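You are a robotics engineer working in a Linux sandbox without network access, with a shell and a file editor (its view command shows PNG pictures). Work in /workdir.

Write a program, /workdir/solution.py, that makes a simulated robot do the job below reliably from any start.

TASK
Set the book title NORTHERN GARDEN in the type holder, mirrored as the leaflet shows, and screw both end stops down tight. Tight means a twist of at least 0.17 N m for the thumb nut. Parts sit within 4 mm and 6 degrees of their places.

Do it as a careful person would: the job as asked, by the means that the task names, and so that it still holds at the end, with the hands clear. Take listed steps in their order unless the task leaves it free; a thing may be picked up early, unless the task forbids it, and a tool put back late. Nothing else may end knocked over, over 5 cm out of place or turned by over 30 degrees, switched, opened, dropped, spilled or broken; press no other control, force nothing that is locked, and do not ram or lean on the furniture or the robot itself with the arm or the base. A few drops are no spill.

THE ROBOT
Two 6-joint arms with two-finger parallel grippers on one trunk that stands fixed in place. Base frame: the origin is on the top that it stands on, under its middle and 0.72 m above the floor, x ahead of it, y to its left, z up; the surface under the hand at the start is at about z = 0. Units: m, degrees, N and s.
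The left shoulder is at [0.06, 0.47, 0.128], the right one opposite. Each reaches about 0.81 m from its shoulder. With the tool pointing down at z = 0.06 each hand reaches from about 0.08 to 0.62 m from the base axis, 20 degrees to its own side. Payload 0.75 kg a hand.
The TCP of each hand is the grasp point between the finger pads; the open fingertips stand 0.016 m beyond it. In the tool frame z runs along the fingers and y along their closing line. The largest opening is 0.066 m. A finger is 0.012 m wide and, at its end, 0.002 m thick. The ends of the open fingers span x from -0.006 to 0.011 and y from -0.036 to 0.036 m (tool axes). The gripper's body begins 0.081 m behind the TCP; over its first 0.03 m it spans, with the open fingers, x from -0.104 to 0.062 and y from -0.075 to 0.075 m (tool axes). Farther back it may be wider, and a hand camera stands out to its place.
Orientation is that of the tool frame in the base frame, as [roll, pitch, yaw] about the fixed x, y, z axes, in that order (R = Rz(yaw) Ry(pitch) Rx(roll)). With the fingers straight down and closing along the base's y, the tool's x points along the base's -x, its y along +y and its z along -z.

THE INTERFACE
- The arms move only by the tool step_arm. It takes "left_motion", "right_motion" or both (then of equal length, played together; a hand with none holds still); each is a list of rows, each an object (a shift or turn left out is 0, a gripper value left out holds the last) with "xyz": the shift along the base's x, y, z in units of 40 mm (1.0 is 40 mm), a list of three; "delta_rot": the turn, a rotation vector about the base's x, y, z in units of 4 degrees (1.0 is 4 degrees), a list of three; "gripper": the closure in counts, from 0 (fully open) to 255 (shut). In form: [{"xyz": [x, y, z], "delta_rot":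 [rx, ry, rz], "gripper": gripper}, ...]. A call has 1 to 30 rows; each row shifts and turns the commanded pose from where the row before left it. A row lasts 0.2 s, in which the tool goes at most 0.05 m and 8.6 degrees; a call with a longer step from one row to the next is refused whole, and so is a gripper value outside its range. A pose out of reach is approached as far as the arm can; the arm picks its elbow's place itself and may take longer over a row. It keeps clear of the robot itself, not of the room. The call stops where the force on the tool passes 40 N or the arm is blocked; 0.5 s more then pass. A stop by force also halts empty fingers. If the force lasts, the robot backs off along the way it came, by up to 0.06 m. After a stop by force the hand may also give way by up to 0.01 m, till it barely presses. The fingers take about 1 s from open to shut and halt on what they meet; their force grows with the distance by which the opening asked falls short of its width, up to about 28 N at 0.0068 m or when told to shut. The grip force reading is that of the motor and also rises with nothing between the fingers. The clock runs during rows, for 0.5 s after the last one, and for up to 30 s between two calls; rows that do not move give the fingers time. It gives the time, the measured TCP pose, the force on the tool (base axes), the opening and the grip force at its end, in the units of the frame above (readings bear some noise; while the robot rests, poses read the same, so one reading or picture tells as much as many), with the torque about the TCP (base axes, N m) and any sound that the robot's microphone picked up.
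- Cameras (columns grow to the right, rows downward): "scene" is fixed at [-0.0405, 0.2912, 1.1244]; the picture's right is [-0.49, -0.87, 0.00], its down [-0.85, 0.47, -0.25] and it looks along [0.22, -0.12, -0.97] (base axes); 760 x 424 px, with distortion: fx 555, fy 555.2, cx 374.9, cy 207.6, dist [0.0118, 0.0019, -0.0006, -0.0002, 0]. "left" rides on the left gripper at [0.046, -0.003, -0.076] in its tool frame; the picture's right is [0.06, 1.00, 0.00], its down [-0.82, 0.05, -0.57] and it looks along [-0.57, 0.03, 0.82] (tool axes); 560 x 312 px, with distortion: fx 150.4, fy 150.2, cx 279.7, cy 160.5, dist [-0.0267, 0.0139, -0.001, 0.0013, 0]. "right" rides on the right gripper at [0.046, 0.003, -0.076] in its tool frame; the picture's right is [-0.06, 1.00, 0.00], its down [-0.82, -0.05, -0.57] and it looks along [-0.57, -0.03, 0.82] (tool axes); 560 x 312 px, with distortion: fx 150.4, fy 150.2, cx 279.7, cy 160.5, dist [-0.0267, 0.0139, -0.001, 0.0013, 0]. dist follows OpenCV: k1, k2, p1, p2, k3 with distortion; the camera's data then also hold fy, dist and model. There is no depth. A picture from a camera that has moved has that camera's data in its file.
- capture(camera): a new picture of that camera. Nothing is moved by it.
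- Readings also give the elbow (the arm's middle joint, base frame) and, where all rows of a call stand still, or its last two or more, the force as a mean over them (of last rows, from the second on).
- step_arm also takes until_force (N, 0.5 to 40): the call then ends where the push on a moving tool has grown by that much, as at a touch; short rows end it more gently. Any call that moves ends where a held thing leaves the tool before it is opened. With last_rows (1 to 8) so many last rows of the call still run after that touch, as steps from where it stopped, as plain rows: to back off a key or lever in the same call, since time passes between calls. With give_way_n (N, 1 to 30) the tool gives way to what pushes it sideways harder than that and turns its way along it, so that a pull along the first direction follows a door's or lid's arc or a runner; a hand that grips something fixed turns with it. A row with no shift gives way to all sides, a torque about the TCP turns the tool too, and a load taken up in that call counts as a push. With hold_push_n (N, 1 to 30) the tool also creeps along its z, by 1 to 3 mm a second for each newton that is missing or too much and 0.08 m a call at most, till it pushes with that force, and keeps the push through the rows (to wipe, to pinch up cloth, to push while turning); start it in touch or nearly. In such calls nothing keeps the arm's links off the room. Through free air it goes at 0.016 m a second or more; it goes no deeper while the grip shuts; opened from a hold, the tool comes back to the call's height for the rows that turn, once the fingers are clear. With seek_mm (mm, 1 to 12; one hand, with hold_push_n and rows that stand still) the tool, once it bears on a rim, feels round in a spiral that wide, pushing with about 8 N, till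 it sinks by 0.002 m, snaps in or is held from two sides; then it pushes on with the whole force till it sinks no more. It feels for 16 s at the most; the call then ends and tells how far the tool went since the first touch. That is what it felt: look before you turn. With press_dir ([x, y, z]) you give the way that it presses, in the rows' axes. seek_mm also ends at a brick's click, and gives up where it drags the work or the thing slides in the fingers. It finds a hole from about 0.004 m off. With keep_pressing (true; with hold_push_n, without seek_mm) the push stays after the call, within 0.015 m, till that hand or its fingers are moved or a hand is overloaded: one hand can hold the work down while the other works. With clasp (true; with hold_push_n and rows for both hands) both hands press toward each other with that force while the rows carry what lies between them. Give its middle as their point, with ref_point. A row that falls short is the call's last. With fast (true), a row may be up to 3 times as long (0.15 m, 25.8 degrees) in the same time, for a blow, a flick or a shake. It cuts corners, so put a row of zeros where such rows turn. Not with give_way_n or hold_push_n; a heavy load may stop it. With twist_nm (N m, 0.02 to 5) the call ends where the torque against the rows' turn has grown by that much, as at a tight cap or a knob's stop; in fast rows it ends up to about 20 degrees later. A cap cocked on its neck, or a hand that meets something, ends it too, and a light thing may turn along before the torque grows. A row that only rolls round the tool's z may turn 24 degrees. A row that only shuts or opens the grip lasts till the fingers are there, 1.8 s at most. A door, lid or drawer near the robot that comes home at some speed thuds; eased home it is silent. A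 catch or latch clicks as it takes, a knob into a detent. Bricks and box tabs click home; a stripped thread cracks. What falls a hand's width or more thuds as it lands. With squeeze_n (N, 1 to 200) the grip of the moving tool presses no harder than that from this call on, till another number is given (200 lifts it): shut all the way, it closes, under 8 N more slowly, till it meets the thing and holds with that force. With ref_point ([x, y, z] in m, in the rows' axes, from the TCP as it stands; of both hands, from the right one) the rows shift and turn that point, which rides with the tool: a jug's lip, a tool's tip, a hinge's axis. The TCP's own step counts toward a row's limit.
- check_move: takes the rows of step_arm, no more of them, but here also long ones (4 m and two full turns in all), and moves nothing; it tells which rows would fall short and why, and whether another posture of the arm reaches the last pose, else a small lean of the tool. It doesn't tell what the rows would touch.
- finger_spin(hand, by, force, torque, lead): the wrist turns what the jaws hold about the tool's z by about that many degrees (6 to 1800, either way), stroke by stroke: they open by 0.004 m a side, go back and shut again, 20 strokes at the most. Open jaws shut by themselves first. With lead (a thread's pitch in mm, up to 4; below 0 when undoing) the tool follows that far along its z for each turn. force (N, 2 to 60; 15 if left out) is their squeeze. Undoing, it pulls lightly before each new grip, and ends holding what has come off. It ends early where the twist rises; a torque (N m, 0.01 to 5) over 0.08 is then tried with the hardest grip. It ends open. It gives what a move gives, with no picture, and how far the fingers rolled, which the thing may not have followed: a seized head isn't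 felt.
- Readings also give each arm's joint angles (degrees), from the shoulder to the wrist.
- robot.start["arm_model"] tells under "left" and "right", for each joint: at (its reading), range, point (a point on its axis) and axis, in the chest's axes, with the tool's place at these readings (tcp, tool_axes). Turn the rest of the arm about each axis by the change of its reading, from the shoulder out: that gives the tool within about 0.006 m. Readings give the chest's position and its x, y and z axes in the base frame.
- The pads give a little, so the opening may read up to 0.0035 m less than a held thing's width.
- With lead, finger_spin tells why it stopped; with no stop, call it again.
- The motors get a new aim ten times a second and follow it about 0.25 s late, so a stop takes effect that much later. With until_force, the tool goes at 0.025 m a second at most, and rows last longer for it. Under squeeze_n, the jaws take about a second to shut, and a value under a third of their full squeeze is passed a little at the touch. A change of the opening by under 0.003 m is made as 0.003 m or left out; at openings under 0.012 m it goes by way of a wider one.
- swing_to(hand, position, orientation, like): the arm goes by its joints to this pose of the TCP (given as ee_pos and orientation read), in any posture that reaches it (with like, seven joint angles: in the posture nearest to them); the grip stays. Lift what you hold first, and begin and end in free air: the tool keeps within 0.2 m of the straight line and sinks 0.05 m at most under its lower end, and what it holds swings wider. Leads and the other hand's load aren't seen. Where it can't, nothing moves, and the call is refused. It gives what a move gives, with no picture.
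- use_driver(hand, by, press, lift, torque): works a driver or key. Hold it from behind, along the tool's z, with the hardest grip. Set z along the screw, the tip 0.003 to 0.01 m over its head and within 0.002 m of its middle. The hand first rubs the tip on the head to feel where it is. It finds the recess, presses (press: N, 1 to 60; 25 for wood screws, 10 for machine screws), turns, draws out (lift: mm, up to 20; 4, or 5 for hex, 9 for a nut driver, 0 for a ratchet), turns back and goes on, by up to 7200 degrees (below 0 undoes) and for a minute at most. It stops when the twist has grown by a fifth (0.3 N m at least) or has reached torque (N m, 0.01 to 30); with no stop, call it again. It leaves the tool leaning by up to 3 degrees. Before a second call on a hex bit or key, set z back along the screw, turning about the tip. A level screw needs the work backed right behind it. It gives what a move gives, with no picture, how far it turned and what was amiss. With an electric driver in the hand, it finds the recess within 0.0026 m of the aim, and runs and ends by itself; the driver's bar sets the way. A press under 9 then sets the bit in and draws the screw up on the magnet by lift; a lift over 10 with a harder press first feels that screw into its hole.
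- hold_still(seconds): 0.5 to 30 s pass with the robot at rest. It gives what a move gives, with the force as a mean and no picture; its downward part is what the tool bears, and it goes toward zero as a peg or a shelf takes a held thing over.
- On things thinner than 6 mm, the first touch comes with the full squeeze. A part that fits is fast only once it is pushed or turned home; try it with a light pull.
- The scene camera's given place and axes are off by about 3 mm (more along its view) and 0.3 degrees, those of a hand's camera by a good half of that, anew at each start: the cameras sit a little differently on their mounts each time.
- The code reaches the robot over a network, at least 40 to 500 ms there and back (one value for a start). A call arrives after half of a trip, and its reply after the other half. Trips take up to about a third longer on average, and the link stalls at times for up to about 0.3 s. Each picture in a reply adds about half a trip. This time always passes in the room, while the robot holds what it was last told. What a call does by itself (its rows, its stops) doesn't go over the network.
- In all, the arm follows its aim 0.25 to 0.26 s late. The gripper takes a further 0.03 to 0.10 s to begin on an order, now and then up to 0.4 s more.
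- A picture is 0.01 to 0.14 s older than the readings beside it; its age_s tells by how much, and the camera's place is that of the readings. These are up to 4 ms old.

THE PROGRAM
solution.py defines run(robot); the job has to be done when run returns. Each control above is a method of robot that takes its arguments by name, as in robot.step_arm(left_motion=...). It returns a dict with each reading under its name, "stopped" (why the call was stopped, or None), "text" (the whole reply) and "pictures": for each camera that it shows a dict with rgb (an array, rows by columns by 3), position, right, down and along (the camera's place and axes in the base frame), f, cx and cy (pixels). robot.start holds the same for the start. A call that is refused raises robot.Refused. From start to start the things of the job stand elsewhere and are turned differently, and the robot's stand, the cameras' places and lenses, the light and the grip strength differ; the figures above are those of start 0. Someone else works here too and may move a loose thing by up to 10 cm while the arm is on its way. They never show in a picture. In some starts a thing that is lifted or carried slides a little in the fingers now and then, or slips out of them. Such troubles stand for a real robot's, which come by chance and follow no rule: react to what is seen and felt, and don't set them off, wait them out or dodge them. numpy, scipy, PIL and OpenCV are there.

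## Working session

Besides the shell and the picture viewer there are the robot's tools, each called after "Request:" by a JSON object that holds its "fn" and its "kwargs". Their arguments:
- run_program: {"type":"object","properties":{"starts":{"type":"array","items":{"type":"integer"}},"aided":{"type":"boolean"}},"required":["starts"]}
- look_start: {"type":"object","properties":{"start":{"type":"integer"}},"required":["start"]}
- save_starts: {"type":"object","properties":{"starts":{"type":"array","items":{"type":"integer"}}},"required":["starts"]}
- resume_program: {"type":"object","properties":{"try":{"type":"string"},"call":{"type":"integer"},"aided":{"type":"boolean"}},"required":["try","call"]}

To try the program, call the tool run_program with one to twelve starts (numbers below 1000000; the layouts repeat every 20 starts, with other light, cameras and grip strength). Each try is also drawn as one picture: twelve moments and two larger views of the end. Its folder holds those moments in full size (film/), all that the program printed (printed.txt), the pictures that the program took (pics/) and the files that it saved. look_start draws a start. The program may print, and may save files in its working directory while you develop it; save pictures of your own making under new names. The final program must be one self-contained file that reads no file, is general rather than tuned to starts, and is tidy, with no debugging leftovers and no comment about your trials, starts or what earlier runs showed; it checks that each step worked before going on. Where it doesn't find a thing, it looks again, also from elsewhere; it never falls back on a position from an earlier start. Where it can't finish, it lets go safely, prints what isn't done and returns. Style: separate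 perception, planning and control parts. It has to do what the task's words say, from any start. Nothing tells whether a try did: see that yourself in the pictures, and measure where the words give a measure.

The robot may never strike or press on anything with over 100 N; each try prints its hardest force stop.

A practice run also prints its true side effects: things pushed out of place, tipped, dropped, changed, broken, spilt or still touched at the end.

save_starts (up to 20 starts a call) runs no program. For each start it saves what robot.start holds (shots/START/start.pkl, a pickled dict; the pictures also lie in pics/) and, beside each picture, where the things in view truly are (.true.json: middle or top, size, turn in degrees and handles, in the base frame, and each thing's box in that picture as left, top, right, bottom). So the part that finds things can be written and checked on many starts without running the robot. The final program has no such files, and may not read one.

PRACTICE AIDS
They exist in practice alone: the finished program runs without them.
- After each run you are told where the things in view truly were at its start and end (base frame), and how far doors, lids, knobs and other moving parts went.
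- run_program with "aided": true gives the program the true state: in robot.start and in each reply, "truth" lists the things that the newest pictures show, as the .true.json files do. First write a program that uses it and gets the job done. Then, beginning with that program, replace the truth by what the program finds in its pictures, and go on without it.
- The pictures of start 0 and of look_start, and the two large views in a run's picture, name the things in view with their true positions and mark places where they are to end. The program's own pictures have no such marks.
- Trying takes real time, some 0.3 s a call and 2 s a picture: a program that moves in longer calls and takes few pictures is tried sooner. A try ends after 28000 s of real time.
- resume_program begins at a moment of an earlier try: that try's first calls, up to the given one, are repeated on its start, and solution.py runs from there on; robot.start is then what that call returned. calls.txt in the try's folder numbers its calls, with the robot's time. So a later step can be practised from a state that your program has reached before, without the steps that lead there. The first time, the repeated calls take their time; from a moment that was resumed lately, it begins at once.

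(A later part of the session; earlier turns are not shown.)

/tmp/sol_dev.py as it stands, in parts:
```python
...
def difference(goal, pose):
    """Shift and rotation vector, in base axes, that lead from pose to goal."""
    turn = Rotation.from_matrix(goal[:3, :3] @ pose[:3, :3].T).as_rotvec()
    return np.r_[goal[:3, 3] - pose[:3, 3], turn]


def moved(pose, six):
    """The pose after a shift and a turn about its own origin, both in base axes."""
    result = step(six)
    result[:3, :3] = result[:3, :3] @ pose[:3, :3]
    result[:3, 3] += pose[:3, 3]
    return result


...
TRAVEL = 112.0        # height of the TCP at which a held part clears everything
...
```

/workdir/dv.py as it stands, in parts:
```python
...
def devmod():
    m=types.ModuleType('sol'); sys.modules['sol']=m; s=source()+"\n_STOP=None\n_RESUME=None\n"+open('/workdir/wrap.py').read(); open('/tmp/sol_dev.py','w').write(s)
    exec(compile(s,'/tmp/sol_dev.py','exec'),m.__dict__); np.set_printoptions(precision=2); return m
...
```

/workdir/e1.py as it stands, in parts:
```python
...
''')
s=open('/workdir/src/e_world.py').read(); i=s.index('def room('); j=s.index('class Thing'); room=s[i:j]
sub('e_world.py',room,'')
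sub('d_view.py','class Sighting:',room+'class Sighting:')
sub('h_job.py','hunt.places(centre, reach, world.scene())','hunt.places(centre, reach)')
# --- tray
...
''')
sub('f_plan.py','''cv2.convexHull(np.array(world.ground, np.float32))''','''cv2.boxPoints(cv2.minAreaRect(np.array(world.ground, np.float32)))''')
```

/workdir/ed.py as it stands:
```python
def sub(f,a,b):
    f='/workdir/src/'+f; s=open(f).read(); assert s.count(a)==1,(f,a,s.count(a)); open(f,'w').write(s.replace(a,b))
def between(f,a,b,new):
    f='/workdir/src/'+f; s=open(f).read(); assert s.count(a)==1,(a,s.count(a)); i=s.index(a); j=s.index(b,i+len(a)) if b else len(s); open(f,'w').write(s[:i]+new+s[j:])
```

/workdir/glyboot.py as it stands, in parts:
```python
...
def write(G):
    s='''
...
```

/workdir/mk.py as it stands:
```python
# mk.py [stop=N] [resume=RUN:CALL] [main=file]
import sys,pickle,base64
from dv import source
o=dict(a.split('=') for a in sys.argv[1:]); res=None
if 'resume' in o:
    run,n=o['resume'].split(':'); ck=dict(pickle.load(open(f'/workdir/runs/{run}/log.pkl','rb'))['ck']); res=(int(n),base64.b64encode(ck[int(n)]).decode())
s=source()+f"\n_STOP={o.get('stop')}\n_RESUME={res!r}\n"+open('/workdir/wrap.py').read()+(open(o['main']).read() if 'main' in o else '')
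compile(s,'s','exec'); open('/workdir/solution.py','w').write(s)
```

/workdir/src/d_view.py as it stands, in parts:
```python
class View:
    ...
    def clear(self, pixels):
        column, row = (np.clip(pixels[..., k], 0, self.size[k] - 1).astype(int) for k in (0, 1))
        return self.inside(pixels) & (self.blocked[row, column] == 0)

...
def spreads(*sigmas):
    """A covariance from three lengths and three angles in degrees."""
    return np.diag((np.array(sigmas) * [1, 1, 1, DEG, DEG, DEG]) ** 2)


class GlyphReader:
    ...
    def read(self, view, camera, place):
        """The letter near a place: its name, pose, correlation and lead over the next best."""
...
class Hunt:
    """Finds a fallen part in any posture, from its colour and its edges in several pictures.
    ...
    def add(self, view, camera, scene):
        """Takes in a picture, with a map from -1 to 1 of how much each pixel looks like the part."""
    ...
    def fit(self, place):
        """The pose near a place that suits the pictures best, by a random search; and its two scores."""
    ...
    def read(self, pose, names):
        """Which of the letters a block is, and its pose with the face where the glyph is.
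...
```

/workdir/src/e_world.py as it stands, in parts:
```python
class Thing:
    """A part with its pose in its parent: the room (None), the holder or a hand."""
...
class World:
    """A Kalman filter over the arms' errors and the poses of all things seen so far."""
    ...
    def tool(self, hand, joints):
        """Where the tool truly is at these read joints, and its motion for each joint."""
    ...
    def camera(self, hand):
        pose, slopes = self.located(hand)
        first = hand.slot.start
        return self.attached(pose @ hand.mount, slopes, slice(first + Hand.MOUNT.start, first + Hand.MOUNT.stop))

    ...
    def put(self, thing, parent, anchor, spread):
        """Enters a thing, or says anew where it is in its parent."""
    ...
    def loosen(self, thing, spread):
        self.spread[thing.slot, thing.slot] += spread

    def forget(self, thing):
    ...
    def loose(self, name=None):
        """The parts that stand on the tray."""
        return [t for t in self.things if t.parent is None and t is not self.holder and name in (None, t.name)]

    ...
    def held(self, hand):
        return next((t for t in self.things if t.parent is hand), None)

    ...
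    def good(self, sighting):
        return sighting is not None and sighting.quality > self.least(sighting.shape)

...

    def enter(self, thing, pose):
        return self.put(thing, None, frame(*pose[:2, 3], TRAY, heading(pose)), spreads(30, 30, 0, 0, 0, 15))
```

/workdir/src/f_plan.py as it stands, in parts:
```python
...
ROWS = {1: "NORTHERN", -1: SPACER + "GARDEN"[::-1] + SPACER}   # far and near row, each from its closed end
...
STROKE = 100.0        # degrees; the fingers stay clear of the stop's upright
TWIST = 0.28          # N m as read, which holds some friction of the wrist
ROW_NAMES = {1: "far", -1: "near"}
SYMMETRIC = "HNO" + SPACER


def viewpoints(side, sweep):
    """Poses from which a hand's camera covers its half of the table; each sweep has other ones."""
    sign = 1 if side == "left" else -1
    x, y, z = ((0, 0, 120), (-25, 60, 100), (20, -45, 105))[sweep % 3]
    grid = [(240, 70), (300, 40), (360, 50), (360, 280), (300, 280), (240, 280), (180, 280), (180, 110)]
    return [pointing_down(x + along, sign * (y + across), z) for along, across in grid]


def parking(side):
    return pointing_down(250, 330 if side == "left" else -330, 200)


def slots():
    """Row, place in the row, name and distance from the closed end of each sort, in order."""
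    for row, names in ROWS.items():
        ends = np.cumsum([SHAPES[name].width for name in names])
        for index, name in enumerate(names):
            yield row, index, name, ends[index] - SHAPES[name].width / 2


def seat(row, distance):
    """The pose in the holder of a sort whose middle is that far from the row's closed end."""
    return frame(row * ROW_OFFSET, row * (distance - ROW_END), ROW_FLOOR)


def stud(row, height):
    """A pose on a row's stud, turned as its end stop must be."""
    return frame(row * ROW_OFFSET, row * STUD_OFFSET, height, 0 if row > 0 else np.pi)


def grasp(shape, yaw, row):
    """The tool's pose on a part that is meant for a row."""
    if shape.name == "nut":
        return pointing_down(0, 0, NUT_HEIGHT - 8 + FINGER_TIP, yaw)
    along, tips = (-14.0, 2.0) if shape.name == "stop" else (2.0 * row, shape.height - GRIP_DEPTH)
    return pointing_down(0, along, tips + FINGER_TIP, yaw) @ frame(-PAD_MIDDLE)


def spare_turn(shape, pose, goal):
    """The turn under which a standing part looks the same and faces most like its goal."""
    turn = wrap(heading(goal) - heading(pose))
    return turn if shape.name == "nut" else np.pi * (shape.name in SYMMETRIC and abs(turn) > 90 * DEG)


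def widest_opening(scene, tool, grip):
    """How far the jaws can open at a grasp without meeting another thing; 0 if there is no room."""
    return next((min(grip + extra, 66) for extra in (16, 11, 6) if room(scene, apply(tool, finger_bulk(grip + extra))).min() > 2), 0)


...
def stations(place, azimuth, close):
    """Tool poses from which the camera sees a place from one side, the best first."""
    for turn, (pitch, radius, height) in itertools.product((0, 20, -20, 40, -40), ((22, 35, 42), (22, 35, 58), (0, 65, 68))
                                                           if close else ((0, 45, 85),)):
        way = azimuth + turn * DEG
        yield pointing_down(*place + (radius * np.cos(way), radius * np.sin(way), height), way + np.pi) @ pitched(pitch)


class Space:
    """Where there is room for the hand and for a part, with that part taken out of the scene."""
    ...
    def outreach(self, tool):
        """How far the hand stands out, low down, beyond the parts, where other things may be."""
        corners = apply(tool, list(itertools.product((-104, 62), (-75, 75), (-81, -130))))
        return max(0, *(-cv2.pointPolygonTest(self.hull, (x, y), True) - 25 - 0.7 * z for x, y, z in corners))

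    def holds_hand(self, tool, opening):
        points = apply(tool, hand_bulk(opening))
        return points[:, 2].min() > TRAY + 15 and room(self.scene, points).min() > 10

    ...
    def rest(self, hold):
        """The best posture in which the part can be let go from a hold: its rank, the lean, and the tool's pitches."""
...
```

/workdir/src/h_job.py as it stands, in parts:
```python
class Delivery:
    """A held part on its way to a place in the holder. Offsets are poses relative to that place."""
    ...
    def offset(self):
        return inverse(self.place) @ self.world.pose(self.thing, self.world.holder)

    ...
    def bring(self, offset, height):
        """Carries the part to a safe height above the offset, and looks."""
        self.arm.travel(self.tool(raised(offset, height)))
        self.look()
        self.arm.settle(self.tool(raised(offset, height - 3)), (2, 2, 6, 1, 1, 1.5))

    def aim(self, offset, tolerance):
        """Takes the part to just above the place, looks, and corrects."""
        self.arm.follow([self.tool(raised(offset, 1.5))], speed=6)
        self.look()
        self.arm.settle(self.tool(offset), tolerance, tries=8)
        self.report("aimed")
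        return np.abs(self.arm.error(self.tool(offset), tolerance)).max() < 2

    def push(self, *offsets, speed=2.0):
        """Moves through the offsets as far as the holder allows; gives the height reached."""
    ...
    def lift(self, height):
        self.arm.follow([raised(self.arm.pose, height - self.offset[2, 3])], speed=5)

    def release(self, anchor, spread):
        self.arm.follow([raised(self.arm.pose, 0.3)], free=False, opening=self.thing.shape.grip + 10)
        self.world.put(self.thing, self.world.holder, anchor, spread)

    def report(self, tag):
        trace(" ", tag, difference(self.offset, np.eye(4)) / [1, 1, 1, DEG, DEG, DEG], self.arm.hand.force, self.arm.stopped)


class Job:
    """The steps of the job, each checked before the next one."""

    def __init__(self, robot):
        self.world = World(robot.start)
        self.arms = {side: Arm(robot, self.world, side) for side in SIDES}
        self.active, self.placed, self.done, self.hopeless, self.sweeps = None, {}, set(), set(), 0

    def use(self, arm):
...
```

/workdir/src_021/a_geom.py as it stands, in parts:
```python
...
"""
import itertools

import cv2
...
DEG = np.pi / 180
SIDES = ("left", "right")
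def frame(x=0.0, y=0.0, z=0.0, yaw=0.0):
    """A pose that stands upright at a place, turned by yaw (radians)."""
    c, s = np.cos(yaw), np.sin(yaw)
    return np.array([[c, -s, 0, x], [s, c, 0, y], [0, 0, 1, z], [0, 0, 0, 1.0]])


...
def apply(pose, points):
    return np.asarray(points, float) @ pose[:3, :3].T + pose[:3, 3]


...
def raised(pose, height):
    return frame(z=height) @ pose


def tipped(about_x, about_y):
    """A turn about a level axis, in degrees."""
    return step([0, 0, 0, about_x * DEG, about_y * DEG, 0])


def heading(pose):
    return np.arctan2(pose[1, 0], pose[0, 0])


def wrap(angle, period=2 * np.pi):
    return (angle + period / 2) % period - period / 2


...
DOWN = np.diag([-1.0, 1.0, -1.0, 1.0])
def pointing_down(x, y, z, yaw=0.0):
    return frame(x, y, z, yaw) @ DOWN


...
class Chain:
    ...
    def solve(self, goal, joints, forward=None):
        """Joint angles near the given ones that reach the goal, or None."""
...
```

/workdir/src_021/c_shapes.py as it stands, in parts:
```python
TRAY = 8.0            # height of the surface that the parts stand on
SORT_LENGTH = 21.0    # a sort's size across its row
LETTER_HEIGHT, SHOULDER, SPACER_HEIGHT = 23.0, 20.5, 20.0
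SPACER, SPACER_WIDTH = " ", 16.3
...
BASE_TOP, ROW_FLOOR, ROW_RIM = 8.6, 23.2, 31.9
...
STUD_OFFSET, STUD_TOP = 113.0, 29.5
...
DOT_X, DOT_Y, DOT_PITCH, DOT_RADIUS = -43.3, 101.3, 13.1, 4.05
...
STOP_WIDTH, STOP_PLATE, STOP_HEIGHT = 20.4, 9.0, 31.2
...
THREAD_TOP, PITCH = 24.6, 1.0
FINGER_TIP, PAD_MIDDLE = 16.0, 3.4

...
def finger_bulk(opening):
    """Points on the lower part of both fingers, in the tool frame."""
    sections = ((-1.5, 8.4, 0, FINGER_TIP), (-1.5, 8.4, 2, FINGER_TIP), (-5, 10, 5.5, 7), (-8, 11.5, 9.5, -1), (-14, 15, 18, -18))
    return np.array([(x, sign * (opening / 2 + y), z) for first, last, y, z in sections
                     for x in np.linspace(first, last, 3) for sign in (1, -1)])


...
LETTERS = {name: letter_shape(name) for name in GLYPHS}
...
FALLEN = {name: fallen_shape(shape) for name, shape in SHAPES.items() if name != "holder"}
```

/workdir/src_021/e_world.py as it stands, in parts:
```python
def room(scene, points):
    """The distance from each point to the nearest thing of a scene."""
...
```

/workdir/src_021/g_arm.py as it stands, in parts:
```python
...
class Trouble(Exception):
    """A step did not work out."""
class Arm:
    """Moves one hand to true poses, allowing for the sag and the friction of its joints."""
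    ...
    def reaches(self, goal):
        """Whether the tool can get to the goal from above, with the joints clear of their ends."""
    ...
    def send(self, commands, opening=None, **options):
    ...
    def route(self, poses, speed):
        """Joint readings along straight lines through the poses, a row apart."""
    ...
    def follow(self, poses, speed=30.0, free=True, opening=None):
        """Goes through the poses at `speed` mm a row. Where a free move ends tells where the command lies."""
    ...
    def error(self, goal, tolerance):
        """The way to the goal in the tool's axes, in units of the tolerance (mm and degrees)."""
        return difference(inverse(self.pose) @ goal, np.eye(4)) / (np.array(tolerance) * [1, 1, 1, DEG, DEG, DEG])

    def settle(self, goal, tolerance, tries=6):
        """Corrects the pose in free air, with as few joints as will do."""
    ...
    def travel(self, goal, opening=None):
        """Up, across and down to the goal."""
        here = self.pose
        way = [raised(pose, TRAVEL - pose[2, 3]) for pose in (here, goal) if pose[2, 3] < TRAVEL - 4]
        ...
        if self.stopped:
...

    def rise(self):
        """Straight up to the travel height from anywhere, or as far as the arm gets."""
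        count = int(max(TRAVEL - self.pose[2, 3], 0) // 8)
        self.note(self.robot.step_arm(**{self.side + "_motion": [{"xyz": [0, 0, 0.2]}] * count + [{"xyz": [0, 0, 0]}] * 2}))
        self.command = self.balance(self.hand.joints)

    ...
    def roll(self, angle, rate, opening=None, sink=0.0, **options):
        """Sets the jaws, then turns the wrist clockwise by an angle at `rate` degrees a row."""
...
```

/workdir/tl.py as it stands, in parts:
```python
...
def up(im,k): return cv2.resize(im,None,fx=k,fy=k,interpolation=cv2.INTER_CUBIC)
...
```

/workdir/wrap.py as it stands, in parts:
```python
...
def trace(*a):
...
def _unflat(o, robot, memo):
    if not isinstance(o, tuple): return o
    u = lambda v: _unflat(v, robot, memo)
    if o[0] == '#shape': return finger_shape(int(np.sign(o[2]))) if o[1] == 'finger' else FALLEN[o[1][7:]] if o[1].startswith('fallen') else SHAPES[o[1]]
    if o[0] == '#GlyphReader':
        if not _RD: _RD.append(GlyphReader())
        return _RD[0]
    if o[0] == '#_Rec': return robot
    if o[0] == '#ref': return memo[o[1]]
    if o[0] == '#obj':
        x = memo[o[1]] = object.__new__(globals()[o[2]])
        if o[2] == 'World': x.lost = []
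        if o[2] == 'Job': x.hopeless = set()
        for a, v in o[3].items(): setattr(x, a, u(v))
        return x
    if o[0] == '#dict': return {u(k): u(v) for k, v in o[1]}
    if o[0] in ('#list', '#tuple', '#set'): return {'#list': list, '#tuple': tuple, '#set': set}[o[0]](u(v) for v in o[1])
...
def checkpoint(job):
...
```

```bash
cd /workdir; cat > e2.py <<'E'
from ed import *
open('/workdir/src/f_plan.py','a').write('''

class Planner:
    """Chooses arms, grasps and places. Of two arms that would do, the one at work is preferred."""

    def __init__(self, world, arms, active):
        self.world, self.arms, self.active = world, sorted(arms, key=lambda arm: arm is not active), active

    def tour(self, place, azimuths, close):
        """The arm that can look at a place from the most sides, and its poses for that."""
        space, tours = Space(self.world), []
        for arm in self.arms:
            poses = [next((pose for pose in stations(place, azimuth, close) if space.outreach(pose) <= 25
                           and room(space.scene, apply(pose, finger_bulk(66))).min() > 10
                           and space.holds_hand(pose, 66) and arm.reaches(pose)), None) for azimuth in azimuths]
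            tours.append((arm, sorted((pose for pose in poses if pose is not None), key=lambda pose: arm.solve(pose)[5],
                                      reverse=bool(arm.hand.joints[5] > 0))))
        return max(tours, key=lambda tour: len(tour[1]))

    def routes(self, start, goal, holds):
        """The arms and grasps that can take a part from one pose to another, each with its cost."""
        for arm, hold in itertools.product(self.arms, holds):
            tools = [start @ hold, goal @ hold]
            if all(arm.reaches(tool) for tool in tools):
                reach = sum(np.linalg.norm(tool[:2, 3] - arm.chain.shoulder[:2]) for tool in tools)
                yield reach + 100 * abs(arm.solve(tools[1])[5]) + 60 * (arm is not self.active), arm, hold

    def deliveries(self, thing, pose, goal, row):
        """The arms and grasps that can take a standing part from a pose straight to its goal."""
        scene, shape = self.world.scene(thing), thing.shape.upright
        pose = pose @ frame(yaw=spare_turn(shape, pose, goal))
        return self.routes(pose, goal, [hold for hold in grasps(shape, row) if widest_opening(scene, pose @ hold, shape.grip)])

    def choice(self, name, goal, row):
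        """The part, arm and grasp that serve best to bring a part of that name to the goal, or None."""
        options = [(cost, thing, arm, hold) for thing in self.world.loose(name)
                   for cost, arm, hold in self.deliveries(thing, self.world.pose(thing), goal, row)]
        return min(options, key=lambda option: option[0])[1:] if options else None

    def stretch(self, places):
        """How far the farther arm has to reach to each place."""
        return np.max([np.linalg.norm(places - arm.chain.shoulder[:2], axis=1) for arm in self.arms], axis=0)

    def shift(self, thing, cost=None, useful=None):
        """An arm, a pinch and a pose to set the part down in that leave it better off, or None.

        Places are tried in the order of `cost`. If the part then stands, `useful` tells whether
        that pose will do; if it does not, it must be fit for tipping up.
        """
        space, pose = Space(self.world, thing), self.world.pose(thing)
        places = space.places(10 if cost else 20)
        places = places[np.argsort(cost(places) if cost else np.linalg.norm(places - pose[:2, 3], axis=1))][:25]
        pinches = ((arm, pinch) for pinch in space.pinches(pose) for arm in self.arms if arm.reaches(pose @ pinch[1]))
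        for arm, (_, hold, grip, opening) in itertools.islice(pinches, 12):
            rank, _, pitch, level = space.rest(hold)
            for place, turn in itertools.product(places, sorted(range(-150, 181, 30), key=abs)):
                yaw = heading(pose @ hold @ DOWN) + turn * DEG
                stand, settled = (space.stand(hold, angle, place, yaw) for angle in (pitch, level))
                if space.outreach(stand @ hold) or not space.holds_hand(stand @ hold, grip + 12) or not arm.reaches(stand @ hold):
                    continue
                if (any(arm.reaches(settled @ pinch[1]) for pinch in space.pinches(settled, rank - 1)[:2]) if rank
                        else not useful or useful(settled)):
                    trace("--- shift", thing.name, arm.side, pose[:3, 3], pose[2, :3], "rank", rank, "pitch", np.arcsin(-(pose @ hold)[2, 0]) / DEG, pitch, level, "open", grip, opening, "to", place, turn)
                    return arm, (hold, grip, opening), stand
        return None

    def resting_place(self, arm, thing):
        """A pose on the tray, near by, in which the arm can leave the part that it holds, or None."""
        space, hold = Space(self.world, thing), self.world.pose(arm.hand, thing)
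        places = space.places(10)
        cost = np.linalg.norm(places - arm.chain.shoulder[:2], axis=1) + 2 * np.linalg.norm(places - arm.pose[:2, 3], axis=1)
        stands = (space.stand(hold, space.rest(hold)[2], place, heading(arm.pose @ DOWN) + turn * DEG)
                  for turn in (0, 45, -45, 90, -90) for place in places[np.argsort(cost)])
        return next((stand for stand in stands if space.holds_hand(stand @ hold, 40) and arm.reaches(stand @ hold)), None)
''')
sub('f_plan.py','''def spare_turn(''','''def grasps(shape, row):
    return [grasp(shape, yaw, row) for yaw in (90 * DEG, -90 * DEG)]


def strayed(pose, home):
    return np.linalg.norm((pose - home)[:2, 3]) > 30 or abs(wrap(heading(pose) - heading(home))) > 18 * DEG


def spare_turn(''')
sub('a_geom.py','import itertools\n','import collections\nimport itertools\n')
sub('g_arm.py','''    def rise(self):''','''    def park(self):
        goal = parking(self.side)
        if np.linalg.norm((self.pose - goal)[:3, 3]) > 40:
            self.travel(goal)

    def rise(self):''')
between('h_job.py','class Job:',None,'''class Handler:
    """Finds the loose parts, takes them up and puts them down, and deals with those that fall."""

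    def __init__(self, robot):
        self.world = World(robot.start)
        self.arms = {side: Arm(robot, self.world, side) for side in SIDES}
        self.active, self.sweeps = self.arms["left"], 0
        self.stuck = set()    # fallen parts that there was no way to stand up
        self.homes = {}       # where the spare letters stood before a part fell near them

    @property
    def plan(self):
        return Planner(self.world, self.arms.values(), self.active)

    def use(self, arm):
        """Makes room for an arm."""
        for other in self.arms.values():
            if other is not arm:
                other.park()
        self.active = arm
        return arm

    # ------------------------------------------------------------------ finding

    def survey(self):
        """Looks over the whole table, yielding the arm after each picture."""
        self.sweeps += 1
        for arm in self.plan.arms:
            for pose in viewpoints(self.use(arm).side, self.sweeps - 1):
                if arm.reaches(pose):
                    self.get_bearings(arm)
                    arm.travel(pose, opening=66)
                    arm.look(discover=True)
                    yield arm

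    def circle(self, place, first=0.0, close=False):
        """Looks at a place from four sides, yielding the arm after each picture."""
        arm, poses = self.plan.tour(place, first + np.arange(4) * np.pi / 2, close)
        for pose in poses:
            self.use(arm).travel(pose, opening=66)
            arm.look(discover=True)
            yield arm

    def get_bearings(self, arm):
        """An arm that has not seen the holder yet first looks at its dots, from up to three places."""
        world, holder = self.world, self.world.holder
        if holder is not None and not arm.hand.knows_holder:
            dots = apply(world.pose(holder), (DOT_X, DOT_Y, 0))
            poses = (pointing_down(dots[0] + x, dots[1] + y * np.sign(arm.chain.shoulder[1] - dots[1]), 130)
                     for y in range(0, 300, 25) for x in (60, 90))
            for pose in itertools.islice((pose for pose in poses if arm.reaches(raised(pose, 60))), 3):
                if not arm.hand.knows_holder:
                    arm.travel(pose, opening=66)
                    arm.look(discover=True)

    def find_holder(self):
        def found():
            return self.world.holder is not None and not self.world.holder.missed

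        if not found() and not any(found() for _ in self.survey()):
            raise Trouble("the holder is not to be seen")

    def search(self, name, place=None):
        """Looks for a part round a place, or everywhere; it may stand or have fallen over."""
        world, hunt, before = self.world, Hunt(name), set(self.world.loose(name))

        def stands(tour):
            for arm in tour:
                if set(world.loose(name)) - before:
                    return True
                hunt.add(world.view, world.camera(arm.hand)[0], world.scene())
            return False

        if stands(self.survey() if place is None else self.circle(np.r_[place[:2], TRAY + 11])):
            return
        for place in (hunt.places(np.mean(world.ground, axis=0), 480) if place is None else hunt.places(place, 150))[:8]:
            pose, edges, colour = hunt.fit(place)
            place = apply(pose, hunt.shape.middle)
            trace("  candidate", place, edges, colour)
            if edges < 0.4 or colour < 0 or room(world.scene(), place) < 4:
                continue
            x, y = pose[:2, np.abs(pose[2, :3]).argmin()]
            if stands(self.circle(place, np.arctan2(y, x), close=True)):
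                return
            pose, edges, _ = max((hunt.fit(place) for _ in range(3)), key=lambda fit: fit[1] + 0.35 * fit[2])
            trace("  fitted", apply(pose, hunt.shape.middle), pose[2, :3], edges, _)
            if edges > 0.48 and room(world.scene(), apply(pose, hunt.shape.middle)) > 4:
                kind = name
                if name in LETTERS:
                    kind, pose = hunt.read(pose, {name} | {missing for missing, _ in world.lost if missing in LETTERS})
                world.enter_fallen(kind, pose)
                if kind == name:
                    return

    def gather(self):
        """Finds the parts that have gone missing, stands up those that have fallen, and puts spare ones back."""
        world = self.world
        for _ in range(16):
            fallen = [thing for thing in world.fallen() if thing not in self.stuck]
            if fallen:
                if not self.shift(fallen[0]):
                    trace("STUCK", fallen[0].name, world.pose(fallen[0])[:3, 3], world.pose(fallen[0])[2, :3])
                    self.stuck.add(fallen[0])
            elif world.lost:
                entry = world.lost[0]
                trace("--- search", repr(entry[0]), entry[1][:3, 3])
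                self.search(entry[0], entry[1][:3, 3])
                world.lost = [other for other in world.lost if other is not entry]
            elif self.homes:
                name, home = next(iter(self.homes.items()))
                for thing in world.loose(name)[:1]:
                    if strayed(world.pose(thing), home):
                        self.shift(thing, lambda places: np.linalg.norm(places - home[:2, 3], axis=1), lambda pose: not strayed(pose, home))
                del self.homes[name]

    # ------------------------------------------------------------------ taking

    def fetch(self, name, place, row):
        """Gives the delivery of a part of that name, which a hand then holds."""
        world = self.world
        self.find_holder()
        if not world.loose(name):
            self.stuck.clear()
            self.gather()
        if not world.loose(name):
            self.search(name)
            self.gather()
        if not world.loose(name):
            raise Trouble("the part is not to be found, or cannot be stood up")
        goal = world.pose(world.holder) @ place
        if not self.plan.choice(name, goal, row):
            self.relay(name, goal, row)
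        choice = self.plan.choice(name, goal, row)
        if not choice:
            raise Trouble("the part is out of reach")
        thing, arm, hold = choice
        trace("---", name, arm.side, world.pose(thing)[:2, 3])
        world.turn(thing, spare_turn(thing.shape, world.pose(thing), goal))
        grip = thing.shape.grip
        self.pick(self.use(arm), thing, hold, grip, widest_opening(world.scene(thing), world.pose(thing) @ hold, grip))
        return Delivery(arm, thing, place)

    def relay(self, name, goal, row):
        """Sets a part down where an arm that reaches the goal can take it."""
        world, plan = self.world, self.plan
        for thing in sorted(world.loose(name), key=lambda thing: np.linalg.norm((world.pose(thing) - goal)[:2, 3])):
            if self.shift(thing, lambda places: 4 * plan.stretch(places) + np.linalg.norm(places - world.pose(thing)[:2, 3], axis=1),
                          lambda pose: any(plan.deliveries(thing, pose, goal, row))):
                self.gather()
                return

    def shift(self, thing, cost=None, useful=None):
        """Moves a part to a better place, tipping it toward upright; tells whether there was a way."""
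        way = self.plan.shift(thing, cost, useful)
        if way:
            arm, pinch, stand = way
            self.pick(self.use(arm), thing, *pinch)
            self.put_down(arm, stand)
        return bool(way)

    def pick(self, arm, thing, hold, grip, opening):
        world, name = self.world, thing.name

        def above(height):
            pose = world.pose(thing)
            top = apply(pose, thing.shape.corners)[:, 2].max() + 1
            return raised(pose @ hold, top + height - apply(pose @ hold, finger_bulk(opening))[:, 2].min())

        def look():
            seen = arm.look(discover=True)
            trace("  see", seen[thing].quality if thing in seen else None)
            if not world.good(seen.get(thing)) or thing.name != name:
                if thing.name == name and thing.slot is not None:
                    world.forget(thing)
                raise Trouble("a part is not where it was")

        def fits():
            return widest_opening(world.scene(thing), world.pose(thing) @ hold, grip) >= opening

        fitted = fits()
        arm.travel(above(14), opening=opening)
        look()
        if np.abs(arm.error(above(12), (2, 2, 7, 1, 1, 2))).max() > 1:
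            arm.settle(above(9), (2, 2, 7, 1, 1, 2))
            look()
        if fitted and not fits():
            raise Trouble("another part is in the fingers' way")
        pose = world.pose(thing)
        arm.follow([pose @ hold], speed=6)
        arm.settle(pose @ hold, (1.0, 2, 1.2, 1, 1, 2), tries=3)
        trace("  grasp", arm.error(pose @ hold, [1] * 6), arm.hand.force)
        arm.grip(0)
        trace("  width", arm.hand.opening, grip)
        width = arm.hand.opening + PAD_GIVE
        on_its_side = name == SPACER and grip == SORT_LENGTH and abs(width - SPACER_HEIGHT) < abs(width - grip) - 0.2
        if on_its_side or abs(width - grip) > (2 if thing.shape is thing.shape.upright else 7):
            arm.grip(opening)
            world.forget(thing)
            if on_its_side and width > grip - 2:
                world.enter_fallen(name, pose @ frame(z=SORT_LENGTH / 2) @ tipped(0, 90) @ frame(z=-SPACER_HEIGHT / 2))
            raise Trouble("the fingers did not get the part as it was seen")
        world.put(thing, arm.hand, world.pose(thing, arm.hand), spreads(1.5, 0.7, 0.7, 1.5, 1, 2))

    def put_down(self, arm, stand):
        """Sets the held part on the tray in a pose, and looks at it."""
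        world, thing = self.world, self.world.held(arm.hand)
        arm.travel(raised(stand, 35) @ world.pose(arm.hand, thing))
        arm.look()
        hold = world.pose(arm.hand, thing)
        arm.follow([raised(stand, 5) @ hold], speed=6)
        arm.follow([raised(stand, -1.5) @ hold], speed=2, free=False)
        trace("  put", arm.error(stand @ hold, [1] * 6), arm.hand.force, arm.hand.opening)
        arm.follow([raised(arm.pose, 0.3)], free=False, opening=min(arm.hand.opening + 14, 66))
        world.forget(thing)
        arm.follow([raised(arm.pose, 35)], speed=8)
        above = pointing_down(*apply(stand, thing.shape.middle)[:2], 80, heading(arm.pose @ DOWN))
        if arm.reaches(above):
            arm.follow([above], speed=15, opening=66)
        arm.look(discover=True)

    def recover(self):
        """After a trouble: lifts the hand clear and frees it."""
        world, arm = self.world, self.active
        thing = world.held(arm.hand)
        if thing and arm.hand.opening < 6:
            for spare in world.loose():
                if spare.name in SPARES and np.linalg.norm((world.pose(spare) - arm.pose)[:2, 3]) < 130:
                    self.homes.setdefault(spare.name, world.pose(spare))
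            world.forget(thing)
        arm.rise()
        if world.held(arm.hand):
            stand = self.plan.resting_place(arm, thing)
            if stand is None:
                raise Trouble("there is no room to put a part down")
            self.put_down(arm, stand)
        else:
            arm.grip(66)
            arm.look(discover=True)


class Job(Handler):
    """The steps of the job, each checked before the next one."""

    TRIES = 10

    def __init__(self, robot):
        super().__init__(robot)
        self.placed, self.tight = {}, set()

    def look_round(self):
        for _ in self.survey():
            pass
        if self.world.holder is None or len(self.world.loose()) < 8:
            raise Trouble("the holder or the parts are not to be seen")
        self.world.ground = [self.world.pose(thing)[:2, 3] for thing in self.world.loose()]

    def set_sort(self, row, index, name, distance):
        """Tips a sort into its row, lets the wall guide it, and slides it against the one before."""
        delivery = self.fetch(name, seat(row, distance), row)
        before = self.placed.get((row, index - 1))

        def at(across, gap, height, tilt=0):
            return frame(across, row * gap, height) @ tipped(0, -tilt)

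        def clearance():
            return 3.5 + (row * (self.world.pose(before, self.world.holder)[1, 3] - before.anchor[1, 3]) if before else 0)

        sides = [side for side in (-1, 1) if delivery.arm.reaches(delivery.tool(at(4 * side, 4, 14, 11 * side)))] or [-1]
        delivery.bring(at(2.5 * sides[0], clearance(), 14, 8 * sides[0]), 20)
        for side in (sides * 4)[:4]:
            if not delivery.aim(at(2.5 * side, clearance(), 14, 8 * side), (1.3, 1.2, 2, 1, 1, 0.8)):
                continue
            gap = clearance() - 0.5
            if delivery.push(at(2.5 * side, gap, 5.5, 8 * side), at(-1.7 * side, gap, 4, 6 * side), at(-0.7 * side, gap, 1)) < 6:
                break
            delivery.lift(14)
        else:
            raise Trouble("a sort does not go into its row")
        delivery.look()
        for extra in (0, 1, 2):
            if delivery.push(at(0, -1.5 - extra, 1), at(0, -1.5 - extra, -1.5 - extra)) < 2.2 and row * delivery.offset[1, 3] < 1.2:
                break
        delivery.release(spreads(0.4, 1.0, 0, 0, 0, 1))
        delivery.inspect(25)
        self.placed[row, index] = delivery.thing

    def check_rows(self):
        """A sort that has been knocked over at the open end of its row has to be set again."""
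        for (row, index), thing in list(self.placed.items()):
            if thing.missed > 2 and isinstance(index, int) and not {(row, index + 1), (row, "stop")} & set(self.placed):
                trace("UNPLACED", thing.name)
                self.world.forget(self.placed.pop((row, index)))

    def fit_stop(self, row):
        """Drops a stop over its stud with the nose raised, then levels it against the row."""
        delivery = self.fetch("stop", stud(row, BASE_TOP), row)
        top = STUD_TOP - BASE_TOP

        def at(back, height, tilt=0, yaw=0):
            return frame(0, back, height, yaw * DEG) @ tipped(-tilt, 0)

        delivery.bring(at(0, top + 3, 4), 17)
        for back in (0.3, 0.3, 1, -0.5, 0.5):
            if not delivery.aim(at(back, top + 3, 4), (0.6, 0.5, 1.5, 1, 1, 0.5)):
                continue
            if delivery.push(at(back, top - 4, 4)) < top - 2.2 or delivery.push(at(1, top - 6, 4)) < top - 3:
                break
            delivery.lift(top + 3)
        else:
            raise Trouble("a stop does not go over its stud")
        delivery.look()
        for yaw in (0, 2, -2, 0):
            if delivery.push(at(1, min(delivery.offset[2, 3], top - 8), 3, yaw), at(1, 3, 1, -yaw)) < 6.5:
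                break
        else:
            raise Trouble("a stop's nose does not go into the row")
        delivery.look()
        for extra in (0, 1.5):
            if delivery.push(at(0, 1), at(0, -1.5 - extra)) < 2:
                break
        delivery.release(spreads(0.6, 0.6, 0.3, 0, 0, 1.5))
        delivery.inspect(35)
        self.placed[row, "stop"] = delivery.thing

    def start_nut(self, row):
        """Sets a nut on the thread of its stud and gives it its first turn."""
        delivery = self.fetch("nut", frame(*stud(row, THREAD_TOP)[:3, 3]), row)
        top = STUD_TOP - THREAD_TOP
        delivery.bring(frame(z=top + 2), 20)
        for x, y in ((0, 0), (0, 0), (0, 0.6), (0, -0.6), (0.6, 0), (-0.6, 0), (0, 0)):
            if not delivery.aim(frame(x, y, top + 2), (0.4, 0.4, 1.0, 1, 1, 4)):
                continue
            delivery.push(frame(x, y, top - 2.5), speed=1)
            if delivery.push(frame(x, y, max(delivery.offset[2, 3] - 4.5, -1.5)), speed=1) < 2:
                break
            delivery.lift(top + 2)
        else:
            raise Trouble("a nut does not go onto its stud")
        delivery.arm.roll(STROKE / 2, 8, twist_nm=0.15)
        delivery.release(spreads(0.3, 0.3, 2, 0, 0, 0))
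        self.placed[row, "nut"] = delivery.thing

    def reach_for(self, nut, row):
        """Brings open fingers round a nut that is on its stud, unless they are there; gives the arm."""
        world = self.world
        if np.linalg.norm(world.pose(nut, self.active.hand)[:3, 3]) > 30:
            self.find_holder()
            routes = list(self.plan.routes(world.pose(nut), world.pose(nut), grasps(nut.shape, row)))
            if not routes:
                raise Trouble("a nut is out of reach")
            _, arm, hold = min(routes, key=lambda route: route[0])
            self.use(arm).travel(raised(world.pose(nut), 35) @ hold, opening=nut.shape.grip + 12)
            arm.look()
            arm.settle(raised(world.pose(nut), 28) @ hold, (1.5, 1.5, 5, 1, 1, 4))
            arm.follow([world.pose(nut) @ hold], speed=5)
        return self.active

    def tighten(self, row):
        """Runs a nut down stroke by stroke, then turns it on until the twist is enough."""
        world, nut, seated = self.world, self.placed[row, "nut"], BASE_TOP + STOP_PLATE
        arm = self.reach_for(nut, row)
        across = np.copysign(90 * DEG, heading(world.pose(arm.hand, world.holder) @ DOWN))
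        for stroke in range(45):
            turn = wrap(heading(world.pose(arm.hand, world.holder) @ DOWN) - across) / DEG - STROKE / 2
            arm.roll(turn, 22, opening=nut.shape.grip + 7)
            if stroke % 3 == 0:
                world.loosen(nut, spreads(0, 0, 0.8, 0, 0, 0))
                world.loosen(world.holder, spreads(1, 1, 0, 0, 0, 0.6))
                seen = arm.look()
                trace("  nut", world.pose(nut, world.holder)[:3, 3], seen[nut].quality if nut in seen else None, seen[world.holder].quality if world.holder in seen else None, world.pose(world.holder)[:2, 3])
                if not world.good(seen.get(nut)) and not world.good(seen.get(world.holder)):
                    world.holder.missed = 1
                    raise Trouble("the holder is not where it was")
                height = world.pose(nut, world.holder)[2, 3]
            goal = world.pose(world.holder) @ frame(*stud(row, max(height, seated))[:3, 3]) @ grasp(nut.shape, across + STROKE / 2 * DEG, row)
            arm.settle(goal, (1, 1, 1.3, 1, 1, 6), tries=4)
            arm.roll(STROKE, 8, opening=0, sink=0.5, twist_nm=0.15)
            trace("   ", stroke, arm.error(goal, [1] * 6)[:5], arm.hand.force, arm.hand.torque[2], arm.hand.opening, arm.stopped and arm.stopped[30:70])
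            height -= PITCH * STROKE / 360
            if arm.hand.opening < nut.shape.grip - 6:
                world.forget(self.placed.pop((row, "nut")))
                raise Trouble("a nut has come off its stud")
            if "torque" in (arm.stopped or "") and self.snug(arm) and height < seated + 1.5:
                self.tight.add(row)
                arm.grip(nut.shape.grip + 7)
                arm.follow([raised(arm.pose, 35)], speed=8)
                return
        raise Trouble("a nut does not get tight")

    @staticmethod
    def snug(arm):
        """Turns on in small steps; tells whether the twist got to its mark."""
        for _ in range(12):
            arm.roll(3, 3)
            twist = [arm.hand.torque[2]]
            if twist[0] > TWIST - 0.05:
                for _ in range(2):
                    arm.send([arm.command])
                    twist.append(arm.hand.torque[2])
            trace("    twist", *twist)
            if np.mean(twist) > TWIST:
                return True
        return False

    def open_steps(self):
        """What is still to be done, in order: a title, a method and its arguments for each."""
        steps = [("looking over the table", self.world.ground, self.look_round, ())]
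        for row, index, name, distance in slots():
            steps.append((f"sort {index + 1} of the {ROW_NAMES[row]} row", (row, index) in self.placed, self.set_sort,
                          (row, index, name, distance)))
        for row in ROWS:
            steps.append((f"the {ROW_NAMES[row]} end stop", (row, "stop") in self.placed, self.fit_stop, (row,)))
        for row in ROWS:
            steps.append((f"setting on the {ROW_NAMES[row]} nut", (row, "nut") in self.placed, self.start_nut, (row,)))
            steps.append((f"tightening the {ROW_NAMES[row]} nut", row in self.tight, self.tighten, (row,)))
        return [(title, action, arguments) for title, done, action, arguments in steps if not done]

    def run(self):
        tries, trouble = collections.Counter(), None
        while self.open_steps() and tries[self.open_steps()[0][0]] < self.TRIES:
            tries[self.open_steps()[0][0]] += 1
            checkpoint(self)
            try:
                if trouble:
                    self.recover()
                    trouble = None
                if self.world.ground:
                    self.check_rows()
                    self.gather()
                _, action, arguments = self.open_steps()[0]
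                action(*arguments)
            except Trouble as error:
                trouble = str(error)
                trace("TROUBLE", self.open_steps()[0][0], trouble)
                print("TROUBLE", self.open_steps()[0][0], trouble)
        self.withdraw(trouble)

    def withdraw(self, trouble):
        """Frees the hands and parks them, and tells what is not done."""
        for action in [self.recover] * bool(trouble) + [arm.park for arm in self.arms.values()]:
            try:
                action()
            except Trouble as error:
                print("While clearing the hands:", error)
        if self.open_steps():
            print(f"Gave up: {trouble}. Not done:", ", ".join(title for title, _, _ in self.open_steps()))
        else:
            print("The title is set and both stops are tight.")


def run(robot):
    Job(robot).run()
''')
sub('h_job.py','''    def release(self, anchor, spread):
        self.arm.follow([raised(self.arm.pose, 0.3)], free=False, opening=self.thing.shape.grip + 10)
        self.world.put(self.thing, self.world.holder, anchor, spread)
''','''    def release(self, spread):
        self.arm.follow([raised(self.arm.pose, 0.3)], free=False, opening=self.thing.shape.grip + 10)
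        self.world.put(self.thing, self.world.holder, self.place, spread)

    def inspect(self, height):
        """Lifts the hand off the part and makes sure, from up to three heights, that it sits in its place."""
        for way in (height, 12, 12):
            self.arm.follow([raised(self.arm.pose, way)], speed=8)
            seen = self.arm.look()
            self.report("left")
            trace("  quality", seen[self.thing].quality if self.thing in seen else None, self.world.pose(self.world.holder)[:2, 3], heading(self.world.pose(self.world.holder)) / DEG)
            if self.world.good(seen.get(self.thing)) and np.abs(self.offset[:3, 3]).max() < 3.5:
                return
        self.world.forget(self.thing)
        raise Trouble("a part does not sit in its place")
''')
sub('e_world.py','''    def enter(self, thing, pose):''','''    def enter_fallen(self, name, pose):
        self.put(Thing(FALLEN[name]), None, pose, spreads(1, 1, 1, 3, 3, 3)).seen = 2
        self.found(name, pose)

    def enter(self, thing, pose):''')
sub('f_plan.py','''SYMMETRIC = "HNO" + SPACER
''','''SYMMETRIC = "HNO" + SPACER
SPARES = set(LETTERS) - set("".join(ROWS.values()))
''')
sub('c_shapes.py','FINGER_TIP, PAD_MIDDLE = 16.0, 3.4','FINGER_TIP, PAD_MIDDLE, PAD_GIVE = 16.0, 3.4, 0.9')
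E
PYTHONPATH=. python e2.py; python - <<'E'
s=open('/workdir/wrap.py').read()
s=s.replace("if o[2] == 'Job': x.hopeless = set()","if o[2] == 'Job': x.stuck, x.homes, x.tight = set(), {}, set()")
open('/workdir/wrap.py','w').write(s)
E
python -c "
from dv import *
S=devmod(); print(S.SPARES, list(S.LETTERS))"; cat m3.py
```

```text
{'P', 'F', 'C', 'B'} ['A', 'B', 'C', 'D', 'E', 'F', 'G', 'H', 'N', 'O', 'P', 'R', 'T']

def _ring(job, place, tag):
    w = job.world; got = 0
    arms = sorted(job.arms.values(), key=lambda a: np.linalg.norm(a.chain.shoulder[:2] - place[:2]))
    arm = job.use(arms[0])
    for az in (np.arange(-150, 180, 60) + (-60 if arm.side == 'left' else 60) + 180) * DEG:
        p = place[:2] + 72 * np.array([np.cos(az), np.sin(az)])
        pose = pointing_down(*p, max(84, place[2] + 52), az + np.pi)
        if arm.reaches(pose) and p[0] < 375:
            try:
                arm.travel(pose, opening=66)
            except Trouble as t:
                trace('ring', t); continue
            arm.look(); trace('RING', tag, place)
def _main(job, robot):
    w = job.world; rng = np.random.default_rng(int(abs(robot.start['time']) * 10 + w.state[0] * 1e6) % 100000)
    if w.holder is None: job.survey()
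    kinds = ['N', 'E', ' ', 'R', 'stop', 'O', 'nut', 'G', 'T', 'stop', 'D', 'A']
    seen = [x['centre'] for x in robot.start['truth']]
    for k, name in enumerate(kinds):
        try:
            ts = [t for t in w.loose(name) if t.seen > 1]
            if not ts: continue
            t = ts[rng.integers(len(ts))]; start = w.pose(t)
            if name == 'nut': w.turn(t, -heading(start)); start = w.pose(t)
            opts = list(job.routes(t.shape, start, start, [grasp(t.shape, y * DEG, 1) for y in (90, -90)]))
            if not opts: continue
            _, arm, hold = min(opts, key=lambda o: o[0]); job.pick(job.use(arm), t, hold, t.shape.grip)
            for _ in range(100):
                s = rng.random(); p = start[:3, 3] * (1 - s) + s * w.pose(w.holder)[:3, 3] + rng.normal(0, 15, 3); p[2] = 115
                goal = frame(*p) @ frame(*-arm.pose[:3, 3]) @ arm.pose @ step([0, 0, 0, rng.uniform(-25, 25) * DEG, rng.uniform(-30, 45) * DEG, rng.uniform(-30, 30) * DEG])
                if arm.reaches(goal): break
            arm.travel(goal); arm.grip(66); w.forget(t); trace('DROP', k, repr(name), p)
            arm.travel(pointing_down(*p[:2], 135, heading(goal @ DOWN)) if arm.reaches(pointing_down(*p[:2], 135, heading(goal @ DOWN))) else raised(goal, 20))
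            r = robot.capture(camera=arm.side); w.observe(arm.hand, r['pictures'][arm.side]); trace('FIRST', k)
            tr = r.get('truth', []) + robot.capture(camera='scene').get('truth', [])
            new = [x for x in tr if x['name'] != 'type holder' and min(np.linalg.norm(np.subtract(x['centre'], c)) for c in seen) > 0.006]
            seen += [x['centre'] for x in tr]; trace('TRUE', [(x['centre'], x['yaw'], x['tilt'], x['foot_top_z']) for x in new])
            if new: p = 1000 * np.array(min(new, key=lambda x: np.linalg.norm(np.array(x['centre'][:2]) * 1000 - p[:2]))['centre'])
            else: p[2] = 20
            _LOG[-1]['drop'] = (k, name, p)
            _ring(job, p, k)
        except Trouble as t:
            trace('TROUBLE', k, t); job.recover()
```

```bash
cd /workdir; cat > m5.py <<'E'

def _main(job, robot):
    import sys
    rng = np.random.default_rng(int(abs(job.world.hands['left'].read[0, 3] * 1000 + job.world.hands['right'].read[1, 3] * 77)) + _N[0])
    travel = Arm.travel
    def faulty(arm, goal, opening=None):
        t = job.world.held(arm.hand)
        if t and sys._getframe(1).f_code.co_name == 'bring' and rng.random() < (0.25 if t.name in LETTERS else 0.45):
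            here = arm.pose; s = rng.random() ** 1.3
            a, b = (raised(p, TRAVEL - p[2, 3]) for p in (here, goal))
            mid = moved(a, s * difference(b, a)); nxt = moved(a, min(s + 0.35, 1) * difference(b, a))
            if arm.solve(mid) is not None and arm.solve(nxt) is not None:
                arm.follow([a, mid]); arm.follow([nxt], opening=45, speed=12); arm.grip(0)
                trace('DROP', repr(t.name), mid[:2, 3]); print('DROP', repr(t.name), end='; ')
                raise Trouble('practice drop')
        return travel(arm, goal, opening)
    Arm.travel = faulty
    if _RESUME: job.recover()
    job.run()
E
sed -i 's/^\( *\)print("TROUBLE", self.open_steps()\[0\]\[0\], trouble)/\1print(*["TROUBLE", self.open_steps()[0][0], trouble] * ("practice" not in trouble), end="; ")/' src/h_job.py; grep -n 'print(' src/h_job.py; python mk.py main=m5.py
```

```text
510:                print(*["TROUBLE", self.open_steps()[0][0], trouble] * ("practice" not in trouble), end="; ")
519:                print("While clearing the hands:", error)
521:            print(f"Gave up: {trouble}. Not done:", ", ".join(title for title, _, _ in self.open_steps()))
523:            print("The title is set and both stops are tight.")
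```

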